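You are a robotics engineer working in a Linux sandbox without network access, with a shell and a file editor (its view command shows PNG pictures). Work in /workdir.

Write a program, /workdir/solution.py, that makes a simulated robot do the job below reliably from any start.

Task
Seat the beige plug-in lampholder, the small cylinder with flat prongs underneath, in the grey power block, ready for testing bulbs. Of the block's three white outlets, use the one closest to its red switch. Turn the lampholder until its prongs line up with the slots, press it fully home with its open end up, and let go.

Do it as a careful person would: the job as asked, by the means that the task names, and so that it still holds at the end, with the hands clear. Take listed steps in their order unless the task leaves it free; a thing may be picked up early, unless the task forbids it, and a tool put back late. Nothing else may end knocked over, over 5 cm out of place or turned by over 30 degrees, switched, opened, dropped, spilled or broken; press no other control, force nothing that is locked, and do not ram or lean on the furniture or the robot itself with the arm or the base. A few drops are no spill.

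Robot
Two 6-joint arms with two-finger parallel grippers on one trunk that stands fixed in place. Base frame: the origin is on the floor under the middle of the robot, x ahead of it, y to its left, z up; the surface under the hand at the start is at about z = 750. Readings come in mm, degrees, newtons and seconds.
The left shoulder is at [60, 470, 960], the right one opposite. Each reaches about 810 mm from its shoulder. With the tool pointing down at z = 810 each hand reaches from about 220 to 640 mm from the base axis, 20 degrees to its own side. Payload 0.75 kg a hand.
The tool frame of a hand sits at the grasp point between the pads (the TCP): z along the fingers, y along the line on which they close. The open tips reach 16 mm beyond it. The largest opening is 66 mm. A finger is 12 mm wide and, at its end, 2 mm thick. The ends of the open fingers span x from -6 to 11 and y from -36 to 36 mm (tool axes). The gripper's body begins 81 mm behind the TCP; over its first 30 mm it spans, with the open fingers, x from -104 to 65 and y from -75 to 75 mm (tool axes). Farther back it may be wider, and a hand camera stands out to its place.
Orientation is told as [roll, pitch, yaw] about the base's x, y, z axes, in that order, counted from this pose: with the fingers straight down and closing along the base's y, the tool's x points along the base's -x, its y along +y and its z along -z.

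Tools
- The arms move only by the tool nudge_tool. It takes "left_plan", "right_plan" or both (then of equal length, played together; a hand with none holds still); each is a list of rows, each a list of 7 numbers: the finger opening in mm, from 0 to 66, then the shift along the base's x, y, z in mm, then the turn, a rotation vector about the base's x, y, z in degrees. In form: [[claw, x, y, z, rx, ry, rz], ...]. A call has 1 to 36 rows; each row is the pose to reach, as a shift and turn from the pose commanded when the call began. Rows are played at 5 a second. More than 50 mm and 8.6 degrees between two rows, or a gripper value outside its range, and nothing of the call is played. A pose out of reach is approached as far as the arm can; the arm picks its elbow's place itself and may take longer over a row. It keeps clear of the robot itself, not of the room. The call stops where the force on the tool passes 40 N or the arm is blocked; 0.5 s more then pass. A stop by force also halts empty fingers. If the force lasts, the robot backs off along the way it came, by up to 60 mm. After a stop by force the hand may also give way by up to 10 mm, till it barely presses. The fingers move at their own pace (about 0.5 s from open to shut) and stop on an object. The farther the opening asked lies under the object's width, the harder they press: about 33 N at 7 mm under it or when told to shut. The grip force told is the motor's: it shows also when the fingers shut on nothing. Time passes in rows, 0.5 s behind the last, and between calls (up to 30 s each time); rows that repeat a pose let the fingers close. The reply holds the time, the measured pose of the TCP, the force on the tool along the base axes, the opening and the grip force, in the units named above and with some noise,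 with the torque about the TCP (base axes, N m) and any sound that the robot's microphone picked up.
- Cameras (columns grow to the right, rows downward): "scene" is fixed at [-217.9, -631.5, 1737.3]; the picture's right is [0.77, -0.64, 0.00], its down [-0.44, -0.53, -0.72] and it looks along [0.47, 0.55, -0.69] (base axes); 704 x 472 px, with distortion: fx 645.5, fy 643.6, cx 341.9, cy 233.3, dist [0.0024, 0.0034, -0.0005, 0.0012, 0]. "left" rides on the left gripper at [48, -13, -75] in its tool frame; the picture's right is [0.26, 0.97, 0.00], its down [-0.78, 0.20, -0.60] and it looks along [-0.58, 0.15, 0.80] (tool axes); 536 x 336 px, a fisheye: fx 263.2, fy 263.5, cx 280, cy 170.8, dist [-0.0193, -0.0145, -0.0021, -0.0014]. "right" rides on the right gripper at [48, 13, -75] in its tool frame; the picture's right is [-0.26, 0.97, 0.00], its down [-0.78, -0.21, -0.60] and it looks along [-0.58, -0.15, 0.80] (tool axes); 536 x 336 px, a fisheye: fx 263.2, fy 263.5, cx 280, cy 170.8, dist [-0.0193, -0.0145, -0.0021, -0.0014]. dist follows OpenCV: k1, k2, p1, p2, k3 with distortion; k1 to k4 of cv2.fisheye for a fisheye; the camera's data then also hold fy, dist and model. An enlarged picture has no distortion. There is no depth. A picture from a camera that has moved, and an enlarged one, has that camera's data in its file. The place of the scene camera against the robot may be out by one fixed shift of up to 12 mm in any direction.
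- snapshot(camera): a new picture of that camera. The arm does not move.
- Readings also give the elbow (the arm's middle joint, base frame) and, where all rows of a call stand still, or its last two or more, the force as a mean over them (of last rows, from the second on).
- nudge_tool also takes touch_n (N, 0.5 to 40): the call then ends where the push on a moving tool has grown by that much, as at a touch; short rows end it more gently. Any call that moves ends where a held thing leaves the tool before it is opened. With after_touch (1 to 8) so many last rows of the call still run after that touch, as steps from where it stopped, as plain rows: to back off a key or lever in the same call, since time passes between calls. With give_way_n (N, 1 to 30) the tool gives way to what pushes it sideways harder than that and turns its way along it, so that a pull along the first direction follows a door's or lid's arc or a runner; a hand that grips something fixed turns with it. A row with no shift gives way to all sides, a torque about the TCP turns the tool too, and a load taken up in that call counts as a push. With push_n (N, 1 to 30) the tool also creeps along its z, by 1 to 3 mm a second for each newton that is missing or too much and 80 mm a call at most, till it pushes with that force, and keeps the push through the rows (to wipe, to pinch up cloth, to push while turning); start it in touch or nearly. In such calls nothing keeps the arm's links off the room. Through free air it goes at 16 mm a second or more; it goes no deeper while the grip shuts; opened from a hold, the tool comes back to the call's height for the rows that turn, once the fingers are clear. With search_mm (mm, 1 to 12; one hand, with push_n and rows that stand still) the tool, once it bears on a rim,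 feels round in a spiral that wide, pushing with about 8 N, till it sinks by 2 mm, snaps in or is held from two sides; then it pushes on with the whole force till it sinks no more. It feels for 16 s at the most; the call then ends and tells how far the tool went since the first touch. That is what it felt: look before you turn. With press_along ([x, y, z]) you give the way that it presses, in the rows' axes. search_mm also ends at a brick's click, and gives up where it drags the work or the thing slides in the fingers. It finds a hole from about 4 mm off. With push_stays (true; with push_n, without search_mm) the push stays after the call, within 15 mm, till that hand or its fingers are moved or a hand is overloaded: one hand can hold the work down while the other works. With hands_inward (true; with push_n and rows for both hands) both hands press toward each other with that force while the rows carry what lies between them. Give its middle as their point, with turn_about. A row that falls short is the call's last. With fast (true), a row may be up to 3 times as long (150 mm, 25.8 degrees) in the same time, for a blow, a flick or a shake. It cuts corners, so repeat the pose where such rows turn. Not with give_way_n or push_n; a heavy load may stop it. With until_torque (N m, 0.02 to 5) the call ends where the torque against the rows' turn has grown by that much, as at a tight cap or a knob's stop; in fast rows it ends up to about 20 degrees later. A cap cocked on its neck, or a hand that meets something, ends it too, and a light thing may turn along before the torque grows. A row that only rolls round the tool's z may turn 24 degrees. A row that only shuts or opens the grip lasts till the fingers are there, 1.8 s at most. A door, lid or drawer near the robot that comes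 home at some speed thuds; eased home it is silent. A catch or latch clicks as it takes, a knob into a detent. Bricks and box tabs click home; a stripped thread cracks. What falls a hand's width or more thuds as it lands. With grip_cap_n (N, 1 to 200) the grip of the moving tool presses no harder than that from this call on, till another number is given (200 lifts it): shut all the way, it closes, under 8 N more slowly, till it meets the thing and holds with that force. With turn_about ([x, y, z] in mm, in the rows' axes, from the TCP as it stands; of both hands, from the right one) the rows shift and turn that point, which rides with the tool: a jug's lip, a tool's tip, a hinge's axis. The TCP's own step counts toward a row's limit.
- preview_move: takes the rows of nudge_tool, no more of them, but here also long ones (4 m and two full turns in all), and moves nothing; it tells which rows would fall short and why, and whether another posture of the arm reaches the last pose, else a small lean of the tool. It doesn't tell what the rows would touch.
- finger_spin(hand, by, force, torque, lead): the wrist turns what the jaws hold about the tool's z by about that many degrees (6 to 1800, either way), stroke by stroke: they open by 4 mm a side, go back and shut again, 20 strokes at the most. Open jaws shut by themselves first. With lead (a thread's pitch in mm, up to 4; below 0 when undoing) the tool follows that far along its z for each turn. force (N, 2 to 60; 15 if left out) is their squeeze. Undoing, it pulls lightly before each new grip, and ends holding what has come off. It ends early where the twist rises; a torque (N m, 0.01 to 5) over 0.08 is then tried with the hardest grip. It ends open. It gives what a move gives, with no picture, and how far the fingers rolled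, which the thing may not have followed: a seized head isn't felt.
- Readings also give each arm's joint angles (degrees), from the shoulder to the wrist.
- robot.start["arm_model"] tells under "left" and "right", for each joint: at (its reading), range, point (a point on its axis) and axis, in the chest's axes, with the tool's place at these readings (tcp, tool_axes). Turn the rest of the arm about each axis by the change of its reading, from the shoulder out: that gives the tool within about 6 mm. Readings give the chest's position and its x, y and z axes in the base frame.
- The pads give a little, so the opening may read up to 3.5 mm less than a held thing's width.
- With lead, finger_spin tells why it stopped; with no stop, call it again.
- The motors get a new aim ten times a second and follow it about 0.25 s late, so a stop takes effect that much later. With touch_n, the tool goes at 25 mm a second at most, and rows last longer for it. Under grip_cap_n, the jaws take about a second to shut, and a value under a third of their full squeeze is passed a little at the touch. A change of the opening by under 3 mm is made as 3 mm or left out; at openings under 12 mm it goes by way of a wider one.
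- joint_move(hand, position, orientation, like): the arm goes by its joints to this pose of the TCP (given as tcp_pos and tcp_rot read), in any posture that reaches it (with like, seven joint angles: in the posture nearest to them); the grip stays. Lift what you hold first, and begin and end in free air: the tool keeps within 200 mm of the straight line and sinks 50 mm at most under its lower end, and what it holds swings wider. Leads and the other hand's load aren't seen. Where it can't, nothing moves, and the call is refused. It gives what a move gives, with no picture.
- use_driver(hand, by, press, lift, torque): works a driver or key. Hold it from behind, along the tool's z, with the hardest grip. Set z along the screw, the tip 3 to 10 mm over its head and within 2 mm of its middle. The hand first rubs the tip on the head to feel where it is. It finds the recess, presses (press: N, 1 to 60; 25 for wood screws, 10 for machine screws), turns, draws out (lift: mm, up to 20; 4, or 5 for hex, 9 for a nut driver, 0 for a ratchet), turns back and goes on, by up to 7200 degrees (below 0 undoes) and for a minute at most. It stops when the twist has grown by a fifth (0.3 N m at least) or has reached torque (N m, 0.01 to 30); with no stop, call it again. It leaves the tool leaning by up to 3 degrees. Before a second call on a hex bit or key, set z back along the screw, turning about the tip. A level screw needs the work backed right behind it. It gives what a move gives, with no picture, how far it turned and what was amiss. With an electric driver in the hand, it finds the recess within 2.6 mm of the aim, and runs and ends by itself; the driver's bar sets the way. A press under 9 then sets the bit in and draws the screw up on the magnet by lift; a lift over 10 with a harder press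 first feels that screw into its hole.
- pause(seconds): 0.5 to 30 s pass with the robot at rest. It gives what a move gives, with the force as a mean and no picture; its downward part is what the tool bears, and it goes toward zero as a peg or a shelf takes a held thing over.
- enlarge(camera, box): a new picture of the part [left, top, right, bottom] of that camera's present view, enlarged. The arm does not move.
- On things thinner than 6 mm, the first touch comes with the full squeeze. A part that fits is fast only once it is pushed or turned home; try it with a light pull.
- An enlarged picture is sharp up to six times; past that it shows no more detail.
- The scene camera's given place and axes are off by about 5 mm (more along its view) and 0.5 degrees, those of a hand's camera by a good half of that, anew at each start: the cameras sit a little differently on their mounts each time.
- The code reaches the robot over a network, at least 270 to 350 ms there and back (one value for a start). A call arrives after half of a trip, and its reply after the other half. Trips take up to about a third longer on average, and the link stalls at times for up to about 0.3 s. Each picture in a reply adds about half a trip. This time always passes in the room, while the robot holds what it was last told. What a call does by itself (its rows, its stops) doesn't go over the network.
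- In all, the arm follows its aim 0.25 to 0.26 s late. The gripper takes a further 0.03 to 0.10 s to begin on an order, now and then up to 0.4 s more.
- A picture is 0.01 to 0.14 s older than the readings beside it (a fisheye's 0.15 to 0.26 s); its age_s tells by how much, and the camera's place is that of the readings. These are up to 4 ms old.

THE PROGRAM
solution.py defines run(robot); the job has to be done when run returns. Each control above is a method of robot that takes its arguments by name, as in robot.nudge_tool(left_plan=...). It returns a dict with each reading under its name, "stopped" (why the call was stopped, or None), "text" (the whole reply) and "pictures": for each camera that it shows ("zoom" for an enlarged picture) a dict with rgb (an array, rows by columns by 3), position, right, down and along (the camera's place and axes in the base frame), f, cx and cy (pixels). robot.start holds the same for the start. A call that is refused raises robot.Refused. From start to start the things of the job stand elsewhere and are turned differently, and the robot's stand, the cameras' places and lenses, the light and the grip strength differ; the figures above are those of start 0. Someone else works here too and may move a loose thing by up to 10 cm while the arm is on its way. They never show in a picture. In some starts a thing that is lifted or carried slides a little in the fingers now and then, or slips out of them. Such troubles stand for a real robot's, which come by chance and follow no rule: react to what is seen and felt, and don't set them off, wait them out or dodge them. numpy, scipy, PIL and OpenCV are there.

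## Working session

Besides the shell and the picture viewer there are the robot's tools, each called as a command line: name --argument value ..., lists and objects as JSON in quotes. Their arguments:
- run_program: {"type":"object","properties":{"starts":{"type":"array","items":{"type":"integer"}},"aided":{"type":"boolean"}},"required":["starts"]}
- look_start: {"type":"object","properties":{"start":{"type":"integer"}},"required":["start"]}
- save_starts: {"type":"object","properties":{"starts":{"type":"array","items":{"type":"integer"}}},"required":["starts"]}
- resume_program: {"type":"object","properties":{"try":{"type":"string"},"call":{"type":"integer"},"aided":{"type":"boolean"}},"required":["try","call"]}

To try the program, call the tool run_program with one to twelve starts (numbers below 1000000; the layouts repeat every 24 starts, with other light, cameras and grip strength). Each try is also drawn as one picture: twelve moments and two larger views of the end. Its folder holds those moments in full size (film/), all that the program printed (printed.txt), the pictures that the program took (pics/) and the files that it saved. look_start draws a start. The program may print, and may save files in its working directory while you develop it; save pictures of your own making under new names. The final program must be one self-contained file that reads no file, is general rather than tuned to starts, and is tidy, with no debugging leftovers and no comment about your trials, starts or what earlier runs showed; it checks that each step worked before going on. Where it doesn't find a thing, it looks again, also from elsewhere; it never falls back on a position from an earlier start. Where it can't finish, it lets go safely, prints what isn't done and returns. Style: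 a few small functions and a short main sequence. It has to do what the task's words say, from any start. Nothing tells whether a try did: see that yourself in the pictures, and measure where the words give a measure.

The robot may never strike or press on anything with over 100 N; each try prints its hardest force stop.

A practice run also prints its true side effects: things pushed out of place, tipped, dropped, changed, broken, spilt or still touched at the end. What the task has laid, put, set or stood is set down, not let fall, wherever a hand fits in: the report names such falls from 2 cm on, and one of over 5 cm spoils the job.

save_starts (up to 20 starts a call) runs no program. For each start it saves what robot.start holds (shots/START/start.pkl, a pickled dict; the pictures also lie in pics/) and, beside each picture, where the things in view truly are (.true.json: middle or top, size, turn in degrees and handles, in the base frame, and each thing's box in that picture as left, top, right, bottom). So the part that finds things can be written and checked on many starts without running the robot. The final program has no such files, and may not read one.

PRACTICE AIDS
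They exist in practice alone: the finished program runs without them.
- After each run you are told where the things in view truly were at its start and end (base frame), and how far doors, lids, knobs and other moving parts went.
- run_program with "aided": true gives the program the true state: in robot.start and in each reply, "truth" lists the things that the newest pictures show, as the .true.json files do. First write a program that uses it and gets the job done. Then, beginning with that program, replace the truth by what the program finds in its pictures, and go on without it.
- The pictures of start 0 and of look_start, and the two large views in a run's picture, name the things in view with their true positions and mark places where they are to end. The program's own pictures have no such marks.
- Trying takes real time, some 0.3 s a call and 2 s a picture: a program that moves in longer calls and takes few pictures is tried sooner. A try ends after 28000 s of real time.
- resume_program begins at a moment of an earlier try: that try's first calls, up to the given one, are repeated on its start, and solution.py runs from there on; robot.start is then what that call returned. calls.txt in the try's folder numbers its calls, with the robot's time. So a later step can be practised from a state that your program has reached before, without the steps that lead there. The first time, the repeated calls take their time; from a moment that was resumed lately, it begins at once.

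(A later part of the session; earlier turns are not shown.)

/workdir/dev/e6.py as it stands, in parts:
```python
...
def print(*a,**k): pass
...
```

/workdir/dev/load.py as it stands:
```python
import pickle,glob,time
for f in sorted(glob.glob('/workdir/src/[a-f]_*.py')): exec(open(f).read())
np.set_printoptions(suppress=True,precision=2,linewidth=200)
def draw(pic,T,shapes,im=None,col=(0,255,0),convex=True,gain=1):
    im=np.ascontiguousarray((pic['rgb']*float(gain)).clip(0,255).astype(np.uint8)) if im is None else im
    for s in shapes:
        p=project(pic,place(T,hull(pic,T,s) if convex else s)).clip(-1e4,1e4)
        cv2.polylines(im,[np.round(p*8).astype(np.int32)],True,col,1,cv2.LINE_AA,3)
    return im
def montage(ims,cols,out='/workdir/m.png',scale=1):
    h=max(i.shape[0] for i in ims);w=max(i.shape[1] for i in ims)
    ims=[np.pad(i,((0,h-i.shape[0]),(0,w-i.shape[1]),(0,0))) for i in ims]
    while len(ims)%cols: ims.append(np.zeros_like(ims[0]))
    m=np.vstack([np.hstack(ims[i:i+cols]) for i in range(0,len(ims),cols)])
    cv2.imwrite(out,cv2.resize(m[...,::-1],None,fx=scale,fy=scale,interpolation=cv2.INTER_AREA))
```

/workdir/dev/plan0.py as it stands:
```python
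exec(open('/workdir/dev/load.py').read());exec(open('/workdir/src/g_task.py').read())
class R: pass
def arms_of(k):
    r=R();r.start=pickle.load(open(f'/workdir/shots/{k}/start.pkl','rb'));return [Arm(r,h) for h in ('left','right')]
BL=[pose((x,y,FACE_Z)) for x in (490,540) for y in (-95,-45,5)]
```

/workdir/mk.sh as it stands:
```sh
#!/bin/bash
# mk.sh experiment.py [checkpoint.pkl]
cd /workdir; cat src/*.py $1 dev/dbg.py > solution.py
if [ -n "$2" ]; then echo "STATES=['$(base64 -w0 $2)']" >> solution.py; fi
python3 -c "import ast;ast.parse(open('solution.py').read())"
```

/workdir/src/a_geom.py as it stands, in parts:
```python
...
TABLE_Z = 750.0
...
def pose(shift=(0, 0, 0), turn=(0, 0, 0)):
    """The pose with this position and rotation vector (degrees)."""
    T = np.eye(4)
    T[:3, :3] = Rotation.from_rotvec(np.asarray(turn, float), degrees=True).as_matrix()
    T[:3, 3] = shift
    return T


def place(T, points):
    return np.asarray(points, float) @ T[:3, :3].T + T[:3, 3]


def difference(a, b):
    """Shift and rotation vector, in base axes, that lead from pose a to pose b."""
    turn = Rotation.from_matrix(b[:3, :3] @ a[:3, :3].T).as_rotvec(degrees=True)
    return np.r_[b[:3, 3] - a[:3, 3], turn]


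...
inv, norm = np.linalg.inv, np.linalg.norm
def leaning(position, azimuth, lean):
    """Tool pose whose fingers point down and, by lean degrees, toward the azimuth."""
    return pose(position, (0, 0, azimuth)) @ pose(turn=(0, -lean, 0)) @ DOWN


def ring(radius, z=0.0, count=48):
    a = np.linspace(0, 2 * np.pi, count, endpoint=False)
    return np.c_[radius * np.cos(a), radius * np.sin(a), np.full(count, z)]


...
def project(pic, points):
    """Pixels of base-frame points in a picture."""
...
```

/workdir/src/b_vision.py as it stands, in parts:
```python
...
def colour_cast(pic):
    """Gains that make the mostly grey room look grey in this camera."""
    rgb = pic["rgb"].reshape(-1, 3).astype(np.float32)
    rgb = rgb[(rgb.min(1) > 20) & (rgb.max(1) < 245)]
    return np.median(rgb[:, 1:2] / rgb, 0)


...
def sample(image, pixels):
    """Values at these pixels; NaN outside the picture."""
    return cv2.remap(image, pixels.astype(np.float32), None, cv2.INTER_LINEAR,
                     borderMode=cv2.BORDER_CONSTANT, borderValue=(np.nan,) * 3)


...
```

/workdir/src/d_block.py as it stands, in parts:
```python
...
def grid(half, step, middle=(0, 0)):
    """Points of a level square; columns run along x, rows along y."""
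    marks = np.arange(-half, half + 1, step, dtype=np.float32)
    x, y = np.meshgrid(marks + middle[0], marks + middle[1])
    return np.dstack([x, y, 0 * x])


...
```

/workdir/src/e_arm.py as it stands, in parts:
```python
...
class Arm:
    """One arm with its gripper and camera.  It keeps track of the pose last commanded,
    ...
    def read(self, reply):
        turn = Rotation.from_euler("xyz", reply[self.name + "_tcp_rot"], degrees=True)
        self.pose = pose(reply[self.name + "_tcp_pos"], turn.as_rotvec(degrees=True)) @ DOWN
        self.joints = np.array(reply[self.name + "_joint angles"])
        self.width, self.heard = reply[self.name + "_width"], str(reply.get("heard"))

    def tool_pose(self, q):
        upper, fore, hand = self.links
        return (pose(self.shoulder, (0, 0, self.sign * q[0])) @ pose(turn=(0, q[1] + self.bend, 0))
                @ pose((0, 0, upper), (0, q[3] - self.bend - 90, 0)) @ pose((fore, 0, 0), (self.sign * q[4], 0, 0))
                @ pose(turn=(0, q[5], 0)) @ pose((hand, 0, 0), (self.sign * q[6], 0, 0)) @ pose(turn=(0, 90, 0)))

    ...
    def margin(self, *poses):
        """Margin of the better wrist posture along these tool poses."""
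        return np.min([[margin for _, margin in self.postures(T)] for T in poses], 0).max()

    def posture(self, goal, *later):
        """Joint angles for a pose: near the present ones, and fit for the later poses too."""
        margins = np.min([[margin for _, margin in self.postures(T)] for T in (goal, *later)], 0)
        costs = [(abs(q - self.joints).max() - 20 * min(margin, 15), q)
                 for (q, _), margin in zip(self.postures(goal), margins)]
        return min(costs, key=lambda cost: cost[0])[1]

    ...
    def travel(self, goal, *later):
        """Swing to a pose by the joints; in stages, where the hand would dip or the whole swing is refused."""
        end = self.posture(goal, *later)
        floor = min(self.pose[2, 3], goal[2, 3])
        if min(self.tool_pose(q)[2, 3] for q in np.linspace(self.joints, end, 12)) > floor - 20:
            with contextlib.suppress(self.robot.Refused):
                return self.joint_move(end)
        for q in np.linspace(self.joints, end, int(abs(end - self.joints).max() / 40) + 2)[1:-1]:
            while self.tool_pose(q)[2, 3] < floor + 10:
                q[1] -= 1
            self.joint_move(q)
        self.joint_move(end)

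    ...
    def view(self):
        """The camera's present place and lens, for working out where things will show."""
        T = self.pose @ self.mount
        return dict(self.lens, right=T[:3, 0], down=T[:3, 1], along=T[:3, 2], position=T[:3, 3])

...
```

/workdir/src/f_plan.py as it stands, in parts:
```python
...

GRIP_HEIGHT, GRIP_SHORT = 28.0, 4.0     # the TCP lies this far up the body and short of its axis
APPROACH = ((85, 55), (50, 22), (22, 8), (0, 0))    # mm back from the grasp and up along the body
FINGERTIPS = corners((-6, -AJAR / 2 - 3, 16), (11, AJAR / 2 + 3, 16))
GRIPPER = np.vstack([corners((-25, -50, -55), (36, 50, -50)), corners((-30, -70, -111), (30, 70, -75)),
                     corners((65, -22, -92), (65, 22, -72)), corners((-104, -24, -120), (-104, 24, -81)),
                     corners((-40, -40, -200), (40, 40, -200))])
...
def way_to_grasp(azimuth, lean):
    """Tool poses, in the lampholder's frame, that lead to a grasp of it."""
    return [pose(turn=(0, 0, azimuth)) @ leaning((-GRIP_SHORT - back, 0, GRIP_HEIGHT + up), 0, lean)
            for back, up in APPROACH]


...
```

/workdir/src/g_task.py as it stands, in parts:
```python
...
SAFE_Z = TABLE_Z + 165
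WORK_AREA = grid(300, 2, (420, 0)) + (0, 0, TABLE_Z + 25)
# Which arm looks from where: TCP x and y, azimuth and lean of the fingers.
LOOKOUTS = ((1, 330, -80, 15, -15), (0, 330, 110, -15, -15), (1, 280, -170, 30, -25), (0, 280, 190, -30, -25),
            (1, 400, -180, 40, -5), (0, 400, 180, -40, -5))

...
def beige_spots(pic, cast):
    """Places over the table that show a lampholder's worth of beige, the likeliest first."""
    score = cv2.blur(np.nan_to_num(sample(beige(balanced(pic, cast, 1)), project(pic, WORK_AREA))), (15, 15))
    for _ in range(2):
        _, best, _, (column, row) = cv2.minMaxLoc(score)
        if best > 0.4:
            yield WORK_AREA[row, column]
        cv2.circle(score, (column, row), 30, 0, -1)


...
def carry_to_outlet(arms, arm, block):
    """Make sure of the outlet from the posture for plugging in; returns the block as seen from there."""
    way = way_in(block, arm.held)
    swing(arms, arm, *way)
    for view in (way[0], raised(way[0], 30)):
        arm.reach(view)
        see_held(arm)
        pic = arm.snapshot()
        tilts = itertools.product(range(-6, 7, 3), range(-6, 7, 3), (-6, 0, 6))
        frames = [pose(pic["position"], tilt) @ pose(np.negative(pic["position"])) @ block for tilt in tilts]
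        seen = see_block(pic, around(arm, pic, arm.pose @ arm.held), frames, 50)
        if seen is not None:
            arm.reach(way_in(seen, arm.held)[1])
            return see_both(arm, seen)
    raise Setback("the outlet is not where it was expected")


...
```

View /workdir/m1.png

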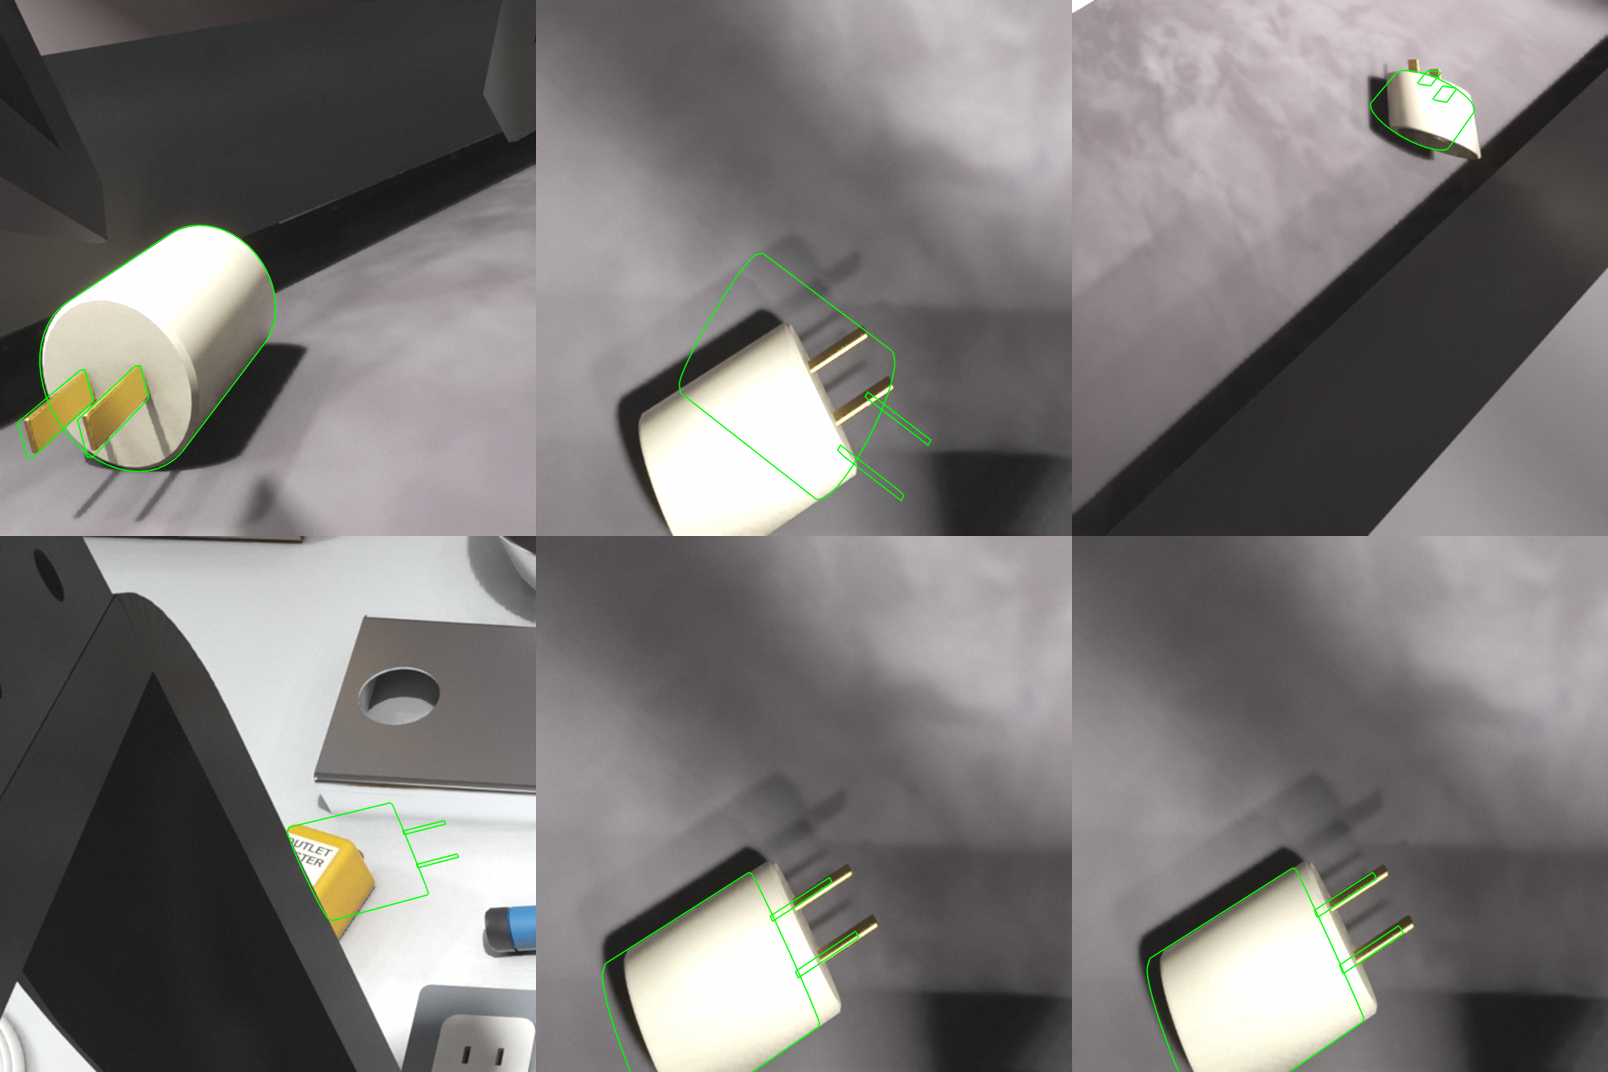

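View /workdir/runs/026_start1/film.png

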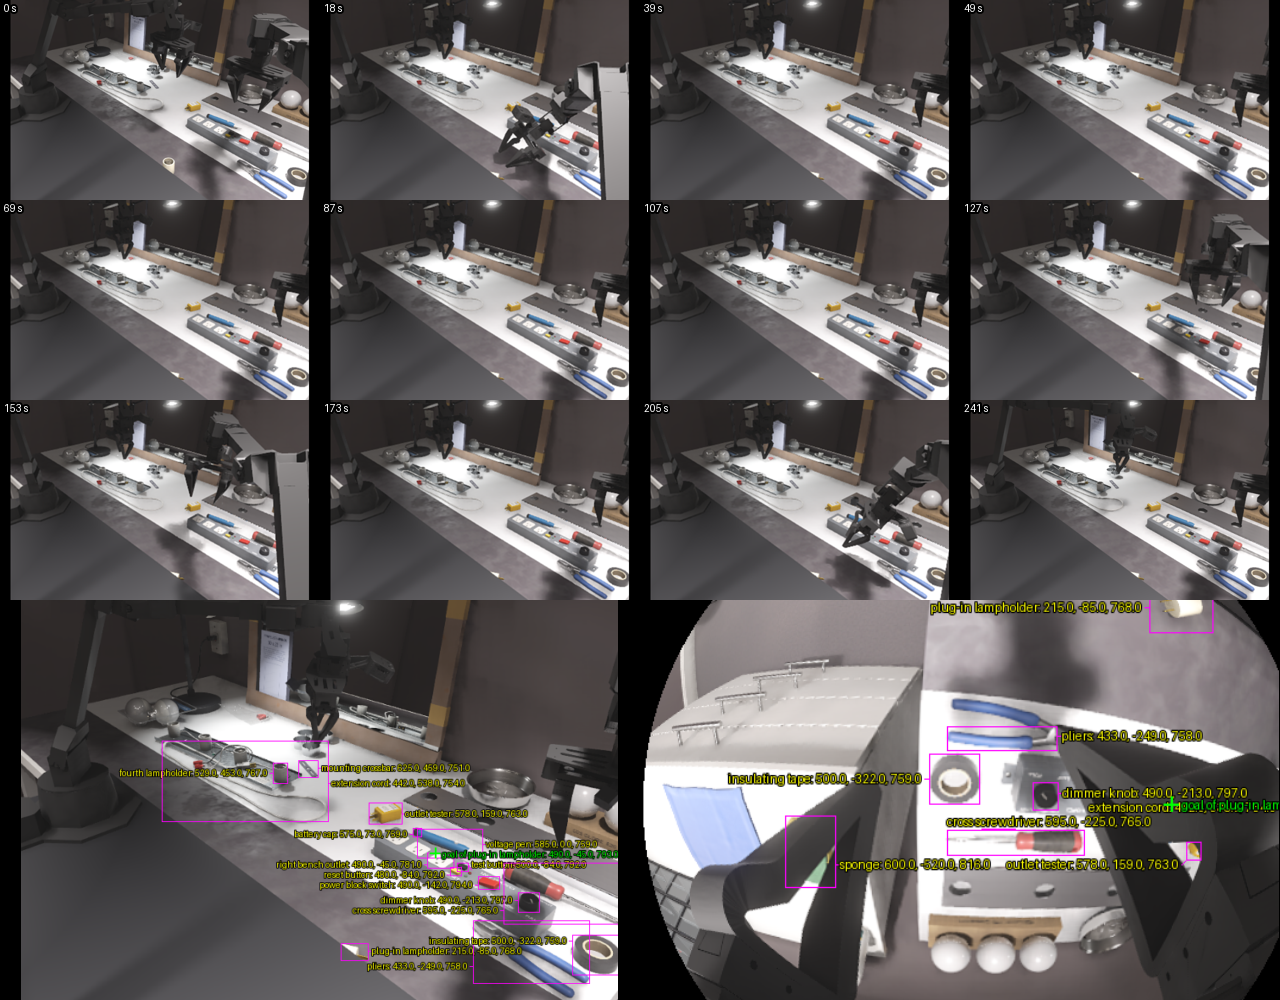

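```bash
cd /workdir && cat > dev/ref1.py <<'E'
exec(open('/workdir/dev/plan0.py').read())
L=[e for e in pickle.load(open('/workdir/runs/026_start4/log.pkl','rb')) if e[0]=='move']
A=arms_of(4);arm=A[0];print(arm.limits.T)
ms=[e for e in L if 66<e[4]['time']<81]
for e in ms: print(e[2],e[4]['time'],e[4]['left_joint angles'],e[3].get('like') and np.round(e[3]['like']),e[4]['right_tcp_pos'])
q0=np.array(ms[0][4]['left_joint angles']);q1=np.array(ms[1][3]['like']);q2=np.array(ms[2][3]['like'])
for k in (1,2,3,4):
    q=q2+k*(q2-q1);T=arm.tool_pose(q);print(q,T[:3,3],T[:3,2],place(T,GRIPPER).min(0))
E
python3 dev/ref1.py
cat > dev/r8.py <<'E'

def run(robot):
    arms=[Arm(robot,'left'),Arm(robot,'right')];arm=arms[1]
    arm.travel(leaning((260,-150,950),0,0))
    for goal in [(230,-150,790),(200,-150,790),(170,-150,790),(120,-150,810),(120,-150,900),(120,0,900)]:
        r=robot.preview_move(right_plan=[[66,*difference(arm.command,leaning(goal,0,0)).tolist()]])
        print(goal,r['text'][:260])
E
./mk.sh dev/r8.py
```

```text
[[-175. -104.    0.    2. -175. -105. -175.]
 [ 175.   70.    0.  178.  175.  126.  175.]]
nudge_tool 67.9 [67.7, 35.0, 0.0, 74.4, -31.7, 92.0, -56.3] None [350.2, -329.6, 1021.0]
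joint_move 69.6 [67.2, 29.2, 0.0, 78.9, 3.0, 62.1, -63.7] [ 67.  26.   0.  79.   3.  62. -64.] [350.1, -329.6, 1021.1]
joint_move 71.3 [66.5, 30.4, 0.0, 83.6, 37.6, 31.6, -70.5] [ 66.  30.   0.  84.  38.  31. -71.] [350.1, -329.7, 1021.2]
joint_move 74.2 [62.3, 31.2, 0.0, 81.6, 37.4, 38.9, -37.8] [ 62.  31.   0.  81.  38.  39. -38.] [350.1, -329.7, 1021.5]
joint_move 75.7 [57.8, 31.7, 0.0, 78.6, 37.7, 46.6, -5.0] [58. 31.  0. 78. 38. 47. -5.] [350.1, -330.0, 1021.4]
joint_move 77.2 [53.4, 33.1, 0.0, 75.7, 37.8, 54.1, 28.2] [53. 33.  0. 75. 38. 55. 28.] [350.0, -330.0, 1021.5]
joint_move 78.6 [49.0, 34.7, 0.0, 72.5, 38.0, 61.9, 61.0] [49. 34.  0. 72. 38. 62. 61.] [350.0, -330.0, 1021.6]
joint_move 80.0 [44.6, 38.2, 0.0, 69.6, 38.1, 69.3, 94.0] [44. 38.  0. 69. 38. 70. 94.] [350.0, -330.0, 1021.7]
[ 65.71  33.45   0.    88.53  73.38   0.54 -78.34] [ 321.06 -112.87  912.19] [ 0.34 -0.78 -0.53] [ 210.29 -112.59  894.12]
[ 65.05  36.94   0.    93.24 108.41 -29.95 -85.69] [385.85  -5.97 834.59] [ 0.67 -0.31 -0.68] [210.73 -55.29 834.69]
[ 64.38  40.42   0.    97.95 143.44 -60.43 -93.03] [326.39 153.84 759.01] [ 0.38  0.4  -0.83] [210.34  33.44 766.81]
[  63.72   43.91    0.    102.66  178.47  -90.92 -100.38] [174.48 250.22 777.04] [-0.35  0.77 -0.54] [137.33  61.53 754.97]
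```

run_program --starts '[1]' --aided true

```text
start 1: the program ran to its end; ended at 4 s after 7 calls; force stops 0; side effects: none; picture: runs/027_start1/film.png
truly, at the start (base frame, mm): plug-in lampholder middle [225.0, -52.0, 778.0], turned 27.0 degrees; right bench outlet middle [490.0, -45.0, 781.0], turned -90.0 degrees; dimmer knob middle [490.0, -213.0, 797.0], turned to 135.0 degrees (shut -135.0, open 135.0); power block switch middle [490.0, -142.0, 794.0], turned to -12.0 degrees (shut -12.0, open 12.0); reset button middle [480.0, -84.0, 792.0], slid to -0.0 (shut 0.0, open 3.0); pliers middle [433.0, -249.0, 758.0], turned 88.0 degrees; test button middle [500.0, -84.0, 792.0], slid to -0.0 (shut 0.0, open 3.0); insulating tape middle [500.0, -322.0, 759.0], turned -90.0 degrees; cross screwdriver middle [595.0, -225.0, 765.0], turned -84.0 degrees; battery cap middle [575.0, 73.0, 759.0], turned 99.0 degrees; voltage pen middle [585.0, 0.0, 759.0], turned 99.0 degrees; outlet tester middle [578.0, 159.0, 763.0], turned -107.0 degrees; chrome cover plate middle [700.0, -80.0, 760.0], turned -90.0 degrees; sponge middle [600.0, -520.0, 816.0]
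truly, at the end (base frame, mm): plug-in lampholder middle [225.0, -52.0, 778.0], turned 27.0 degrees; right bench outlet middle [490.0, -45.0, 781.0], turned -90.0 degrees; power block switch middle [490.0, -142.0, 794.0], turned to -12.0 degrees (shut -12.0, open 12.0); reset button middle [480.0, -84.0, 792.0], slid to -0.0 (shut 0.0, open 3.0); pliers middle [433.0, -249.0, 758.0], turned 88.0 degrees; dimmer knob middle [490.0, -213.0, 797.0], turned to 135.0 degrees (shut -135.0, open 135.0); test button middle [500.0, -84.0, 792.0], slid to -0.0 (shut 0.0, open 3.0); insulating tape middle [500.0, -322.0, 759.0], turned -90.0 degrees; battery cap middle [575.0, 73.0, 759.0], turned 99.0 degrees; voltage pen middle [585.0, 0.0, 759.0], turned 99.0 degrees; outlet tester middle [578.0, 159.0, 763.0], turned -107.0 degrees; cross screwdriver middle [595.0, -225.0, 765.0], turned -84.0 degrees
truly, parts that move: dimmer knob turns from -135 (shut) to 135 (open) degrees: 135 at the start, 135 to 135 on the way, 135 at the end; power block switch turns from -12 (shut) to 12 (open) degrees: -12 at the start, -12 to -12 on the way, -12 at the end; reset button slides from 0 (shut) to 3 (open) mm: -0 at the start, -0 to -0 on the way, -0 at the end; test button slides from 0 (shut) to 3 (open) mm: -0 at the start, -0 to -0 on the way, -0 at the end
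(230, -150, 790) every row is in reach
(200, -150, 790) right hand would fall short: row 1 (row 1: the arm would meet the robot's body; short by 4.0 mm and 0.0 degrees; no clear posture reaches the last pose from here; it does with the tool turned by [-11.0, 11.0, 0.0] degrees about the base axes)
(170, -150, 790) right hand would fall short: row 1 (row 1: the arm would meet the robot's body; short by 43.0 mm and 0.0 degrees; no clear posture reaches the last pose from here)
(120, -150, 810) right hand would fall short: row 1 (row 1: the arm would meet the robot's body; short by 62.0 mm and 0.0 degrees; no clear posture reaches the last pose from here)
(120, -150, 900) every row is in reach
(120, 0, 900) every row is in reach
```

```bash
cd /workdir && cat > dev/look1.py <<'E'
import sys
exec(open('/workdir/dev/plan0.py').read())
L=[e for e in pickle.load(open(glob.glob(f'/workdir/runs/{sys.argv[1]}*/log.pkl')[0],'rb')) if e[0]=='snapshot']
ims=[]
for i in map(int,sys.argv[2].split(',')):
    pic=L[i][1];im=pic['rgb'].copy();cast=colour_cast(pic)
    for s in beige_spots(pic,cast): cv2.circle(im,tuple(project(pic,s).astype(int)),22,(0,255,0),1)
    cv2.circle(im,tuple(project(pic,np.array(L[i][2][0])).astype(int)),28,(255,0,0),1)
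    ims.append(np.ascontiguousarray(im[::-1,::-1]))
montage(ims,3)
E
python3 dev/look1.py 026_start1 3,4,5,6,7,8
```

```text
(no output)
```

View /workdir/m.png

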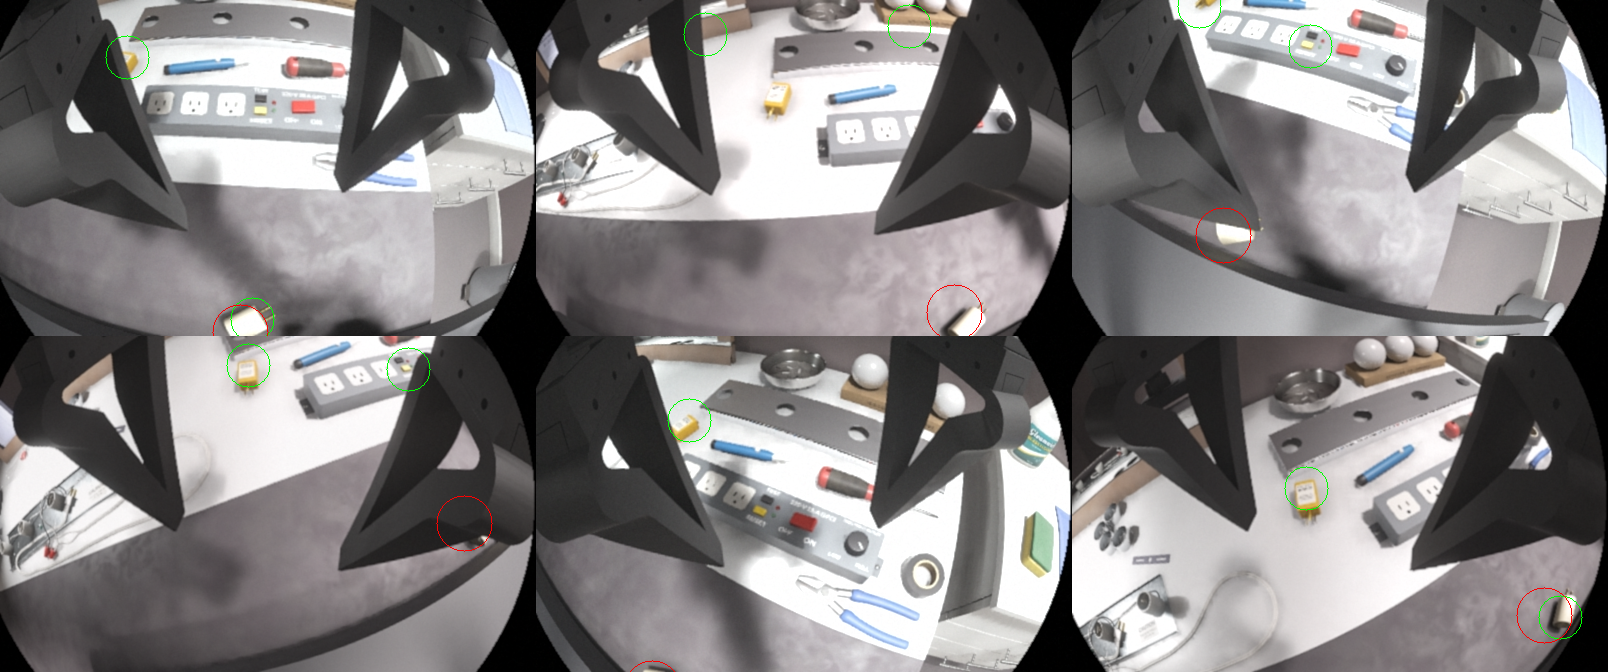

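```bash
cd /workdir && cat > dev/look2.py <<'E'
exec(open('/workdir/dev/plan0.py').read())
A=arms_of(7)
L=[e for e in pickle.load(open('/workdir/runs/026_start1/log.pkl','rb')) if e[0]=='snapshot']
# finger polygons in the flipped right-hand picture
poly=[np.array([(0,0),(75,0),(115,40),(190,232),(110,205),(0,160)]),np.array([(536,0),(400,0),(365,30),(335,195),(450,110),(536,110)])]
free=np.ones((336,536),np.uint8)
for p in poly: cv2.fillPoly(free,[p],0)
cv2.circle(c:=np.zeros_like(free),(255,165),280,1,-1);free&=c
free=free[::-1,::-1];FREE=[free[:,::-1].astype(np.float32),free.astype(np.float32)]
P=np.array([(x,y,TABLE_Z+20) for x in range(200,561,10) for y in range(-260,301,10)],float)
W=np.exp(-(np.maximum(0,abs(P[:,1]-20)-150)/70)**2)*np.where(P[:,0]>470,.15,1)+.02
def cov(i,x,y,az,lean):
    arm=A[i];arm.pose=leaning((x,y,1010),az,lean)
    if arm.margin(arm.pose)<8: return None
    v=arm.view();ok=np.ones(len(P),bool)
    for d in ring(48,count=8): ok&=np.nan_to_num(sample(FREE[i],project(v,P+d)[None])[0])>.5
    return ok&(norm(P-v['position'],axis=1)<430)
C={}
for i in (0,1):
  for x in (250,290,330,370,410,450):
    for y in range(-200,241,40):
      for az in (0,15,30,45):
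        for lean in (-30,-20,-10,0):
            k=(i,x,y,az*(1 if i else -1),lean);c=cov(*k)
            if c is not None: C[k]=c
def report(keys):
    n=np.zeros(len(P))
    for k in keys: n+=cov(*k);print(k,'seen',round((W*(n>0)).sum()/W.sum(),3),'twice',round((W*(n>1)).sum()/W.sum(),3))
    print('\n'.join(''.join(str(int(v)) for v in row[::-2]) for row in n.reshape(-1,57)[::-3]))
report(LOOKOUTS)
keys=[(1,330,-80,15,-15)];n=cov(*keys[0])*1.
for _ in range(5):
    k=max(C,key=lambda k:(W*C[k]*0.15**n).sum());keys.append(k);n+=C[k]
report(keys)
E
python3 dev/look2.py
```

```text
(1, 330, -80, 15, -15) seen 0.436 twice 0.0
(0, 330, 110, -15, -15) seen 0.706 twice 0.176
(1, 280, -170, 30, -25) seen 0.746 twice 0.357
(0, 280, 190, -30, -25) seen 0.827 twice 0.574
(1, 400, -180, 40, -5) seen 0.87 twice 0.652
(0, 400, 180, -40, -5) seen 0.893 twice 0.732
11000011222222342222222220000
11001122332222334322333332110
11112223333333232233333332221
11112223333333232222333322221
11112223333222213222233322221
01112222333222100222223322221
11001323333321000012223322110
11112122333320001122333222221
11122333332333222232222322222
21222333322334444433222322222
22222333222233444332222322222
11111121111001101111112211111
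11111111000001000000000011111
(1, 330, -80, 15, -15) seen 0.436 twice 0.0
(0, 290, 80, 0, -30) seen 0.816 twice 0.113
(0, 290, 40, -30, -10) seen 0.95 twice 0.435
(1, 290, -40, 45, -10) seen 0.976 twice 0.738
(0, 330, 160, 0, -30) seen 0.995 twice 0.878
(1, 330, -120, 0, -30) seen 0.999 twice 0.952
01111111111111111122222221110
11111122222222444122222221111
11122222222323344223222222111
01112222233323333323333222221
00222223333223333323333222222
01222332333223322332322322222
11122233222233322233333322221
11112224331223322222333333322
11111334553222122223343333311
11112334555444233333443233211
11111224455545655344343333222
22222133444333454444433333211
22222222233332222233333332211
```

```bash
cd /workdir && cat dev/mkset.py dev/evrest.py
```

```text
exec(open('/workdir/dev/load.py').read())
import os
S=[]
for f in sorted(glob.glob('/workdir/runs/0*/log.pkl')):
    run=f.split('/')[-2]
    if int(run[:3])<13: continue
    try: L=pickle.load(open(f,'rb'))
    except Exception as e: continue
    for i,e in enumerate(L):
        if e[0]=='see_resting' and e[3]:
            a=e[1];S.append(dict(run=run,i=i,pic=a[0],cast=a[1],near=a[2],reach=a[3] if len(a)>3 else (110 if a[0]['f']<520 and norm(a[2]-a[0]['position'])>140 else 55),truth=e[3],old=e[2]))
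pickle.dump(S,open('/workdir/set_rest.pkl','wb'));print(len(S))
exec(open('/workdir/dev/load.py').read())
import sys
from multiprocessing import Pool
cv2.setNumThreads(1)
S=pickle.load(open('/workdir/set_rest.pkl','rb'))
def one(k):
    s=S[k];return see_resting(s['pic'],s['cast'],s['near'],s['reach'])
def verdict(s,r):
    T,q,p=r;c,yaw,tilt=s['truth'];c=np.array(c);pic=s['pic'];px=project(pic,c)
    there=norm((c-s['near'])[:2])<s['reach']+25 and (px>40).all() and (px<496).all()
    if not there: return 'FALSE' if q>0.4 and norm(place(T,(0,0,12))-c)>45 else 'absent'
    if q<0.4: return 'MISS'
    if (T[2,2]>0.7)!=(tilt<45) or norm(place(T,(0,0,12))-c)>50: return 'WRONG'
    return 'ok' if q>0.55 else 'WEAK'
if __name__=='__main__':
    t=time.time();R=Pool(2).map(one,range(len(S)));V=[verdict(s,r) for s,r in zip(S,R)]
    from collections import Counter
    print(Counter(V),time.time()-t,'q ok',np.percentile([r[1] for r,v in zip(R,V) if v=='ok'],[5,25,50]),'q absent max',sorted([round(r[1],2) for r,v in zip(R,V) if v=='absent'])[-5:])
    bad=[k for k,v in enumerate(V) if v.isupper()]
    print([(k,S[k]['run'],V[k],round(R[k][1],2)) for k in bad])
    pickle.dump(R,open('/workdir/res_rest.pkl','wb'))
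    if bad: montage([np.ascontiguousarray(draw(S[k]['pic'],R[k][0],[BODY]+PRONGS)[::-1,::-1]) for k in bad[:18]],6,scale=.45)
```

```bash
cd /workdir && python3 - <<'E'
s=open('src/f_plan.py').read()
s=s.replace('''GRIP_HEIGHT, GRIP_SHORT = 28.0, 4.0     # the TCP lies this far up the body and short of its axis
APPROACH = ((85, 55), (50, 22), (22, 8), (0, 0))    # mm back from the grasp and up along the body
''','''GRIP_HEIGHT = 28.0
APPROACH = ((7, 0, -101), (12, 0, -53), (7, 0, -22), (0, 0, 0))     # from the grasp, in tool axes
''')
s=s.replace('''    """Tool poses, in the lampholder's frame, that lead to a grasp of it."""
    return [pose(turn=(0, 0, azimuth)) @ leaning((-GRIP_SHORT - back, 0, GRIP_HEIGHT + up), 0, lean)
            for back, up in APPROACH]
''','''    """Tool poses, in the lampholder's frame, that lead to a grasp; one square to its axis is made with the tips."""
    grasp = pose(turn=(0, 0, azimuth)) @ leaning((-4 if lean < 90 else -10, 0, GRIP_HEIGHT), 0, lean)
    return [grasp @ pose(shift) for shift in APPROACH]
''')
open('src/f_plan.py','w').write(s)
s=open('src/g_task.py').read()
s=s.replace('''LOOKOUTS = ((1, 330, -80, 15, -15), (0, 330, 110, -15, -15), (1, 280, -170, 30, -25), (0, 280, 190, -30, -25),
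            (1, 400, -180, 40, -5), (0, 400, 180, -40, -5))''','''LOOKOUTS = ((1, 330, -80, 15, -15), (0, 290, 80, 0, -30), (0, 290, 40, -30, -10),
            (1, 290, -40, 45, -10), (1, 330, -120, 0, -30), (0, 330, 160, 0, -30))''')
s=s.replace("    for _ in range(2):\n        _, best, _","    for _ in range(3):\n        _, best, _")
s=s.replace("WORK_AREA = grid(300, 2, (420, 0)) + (0, 0, TABLE_Z + 25)","WORK_AREA = grid(340, 2, (400, 20))[:, 45:-45] + (0, 0, TABLE_Z + 25)")
open('src/g_task.py','w').write(s)
s=open('src/e_arm.py').read()
s=s.replace('''        costs = [(abs(q - self.joints).max() - 20 * min(margin, 15), q)
''','''        costs = [(abs(q - self.joints).max() + 60 * (q[5] * self.joints[5] < 0) - 20 * min(margin, 15), q)
''')
s=s.replace('''[1:-1]:
            while self.tool_pose''','''[1:-1]:
            q[5] = np.copysign(max(abs(q[5]), 15), q[5])    # a straight wrist is no place to stop
            while self.tool_pose''')
open('src/e_arm.py','w').write(s)
E
timeout 570 python3 dev/plan1.py; python3 dev/mkset.py; python3 dev/evrest.py | cut -c1-900
```

```text
Counter({'seat': 90, 'lay seat': 69, 'lay lay seat': 1}) 41.524757862091064
[]
dips [19.51 43.32 49.27 52.3  59.03]
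ease [4.  5.9 8.  9. ]
314
Counter({'ok': 180, 'absent': 103, 'MISS': 17, 'WEAK': 11, 'WRONG': 2, 'FALSE': 1}) 59.19746160507202 q ok [0.61 0.73 0.78] q absent max [np.float64(0.39), np.float64(0.4), np.float64(0.4), np.float64(0.49), np.float64(0.54)]
[(11, '015_start19', 'WEAK', np.float64(0.54)), (37, '016_start1', 'WEAK', np.float64(0.54)), (40, '016_start19', 'WEAK', np.float64(0.53)), (51, '016_start2', 'FALSE', np.float64(0.54)), (52, '016_start2', 'MISS', np.float64(0.35)), (53, '016_start2', 'MISS', np.float64(0.19)), (66, '022_start1', 'MISS', np.float64(0.32)), (80, '022_start1', 'MISS', np.float64(0.33)), (94, '022_start1', 'MISS', np.float64(0.39)), (108, '022_start1', 'MISS', np.float64(0.3)), (122, '022_start1', 'MISS', np.float64(0.32)), (156, '022_start2', 'WEAK', np.float64(0.48)), (160, '022_start2', 'WEAK', np.float64(0.54)), (165, '022_start2', 'WRONG', np.float64(0.43)), (167, '022_start2', 'WRONG', np.float64(0.46)), (169, '022_start2', 'WEAK', np.float64(0.54)), (177, '022_start2', 'WEAK', np.float64(0.54)), (179, '022_start2', 'WEAK', np.float64(0.54)), (187, '022_start2', 'WEAK', np.float64(0.49)), (188, '022_
```

View /workdir/m.png

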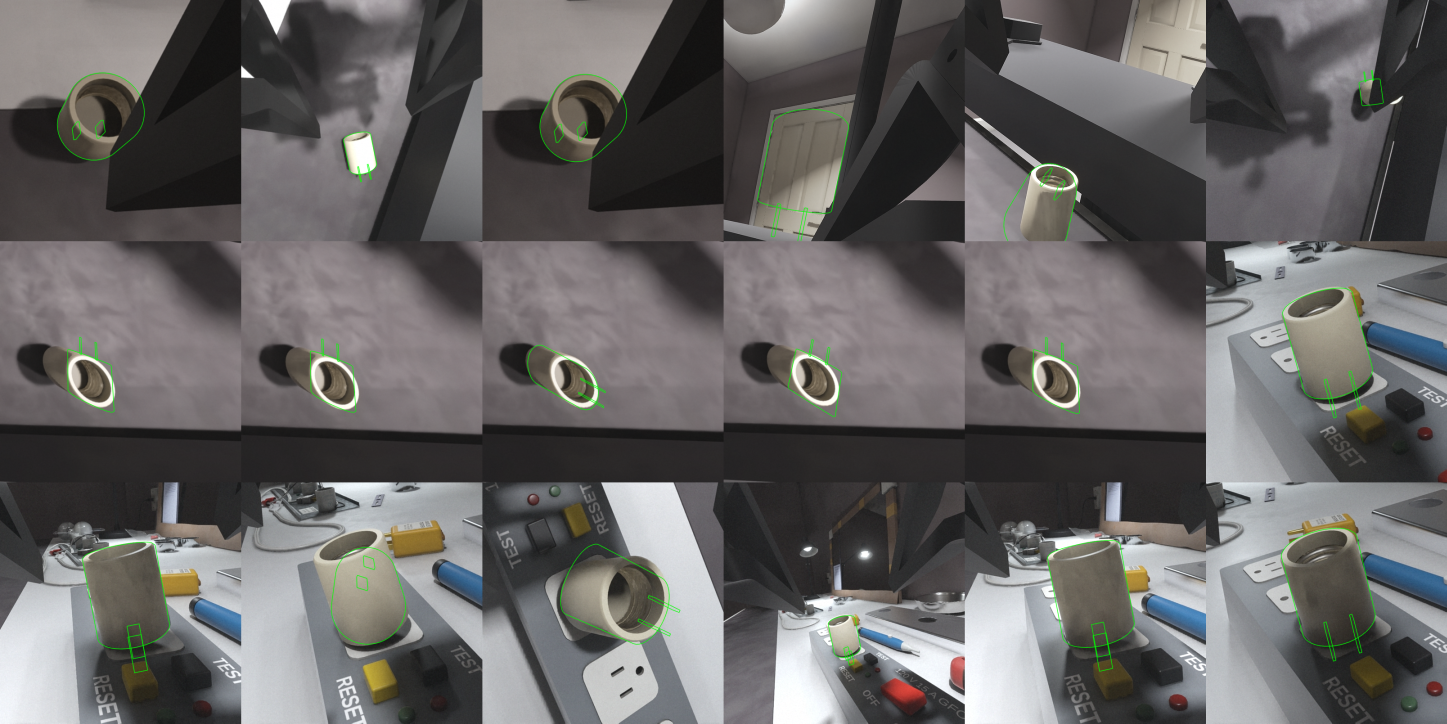

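```bash
cd /workdir && ./mk.sh /dev/null && cat > p.sh <<'E'
#!/bin/bash
# press summary
for d in /workdir/runs/$1*; do echo "== $(basename $d)"; grep -h '^REL\|^DEPTH\|HEARD\|SETBACK\|^see_gap\|stopped\|^choose\|^lay_down' $d/verbose.txt | sed 's/.*HEARD/HEARD/; s/ lag \[[^]]*\]//; s/\.0\([],]\)/\1/g; s/   */ /g; s/.*stopped/stopped/' | uniq | cut -c1-150 | tail -${2:-14}; done
E
chmod +x p.sh
```

```text
(no output)
```

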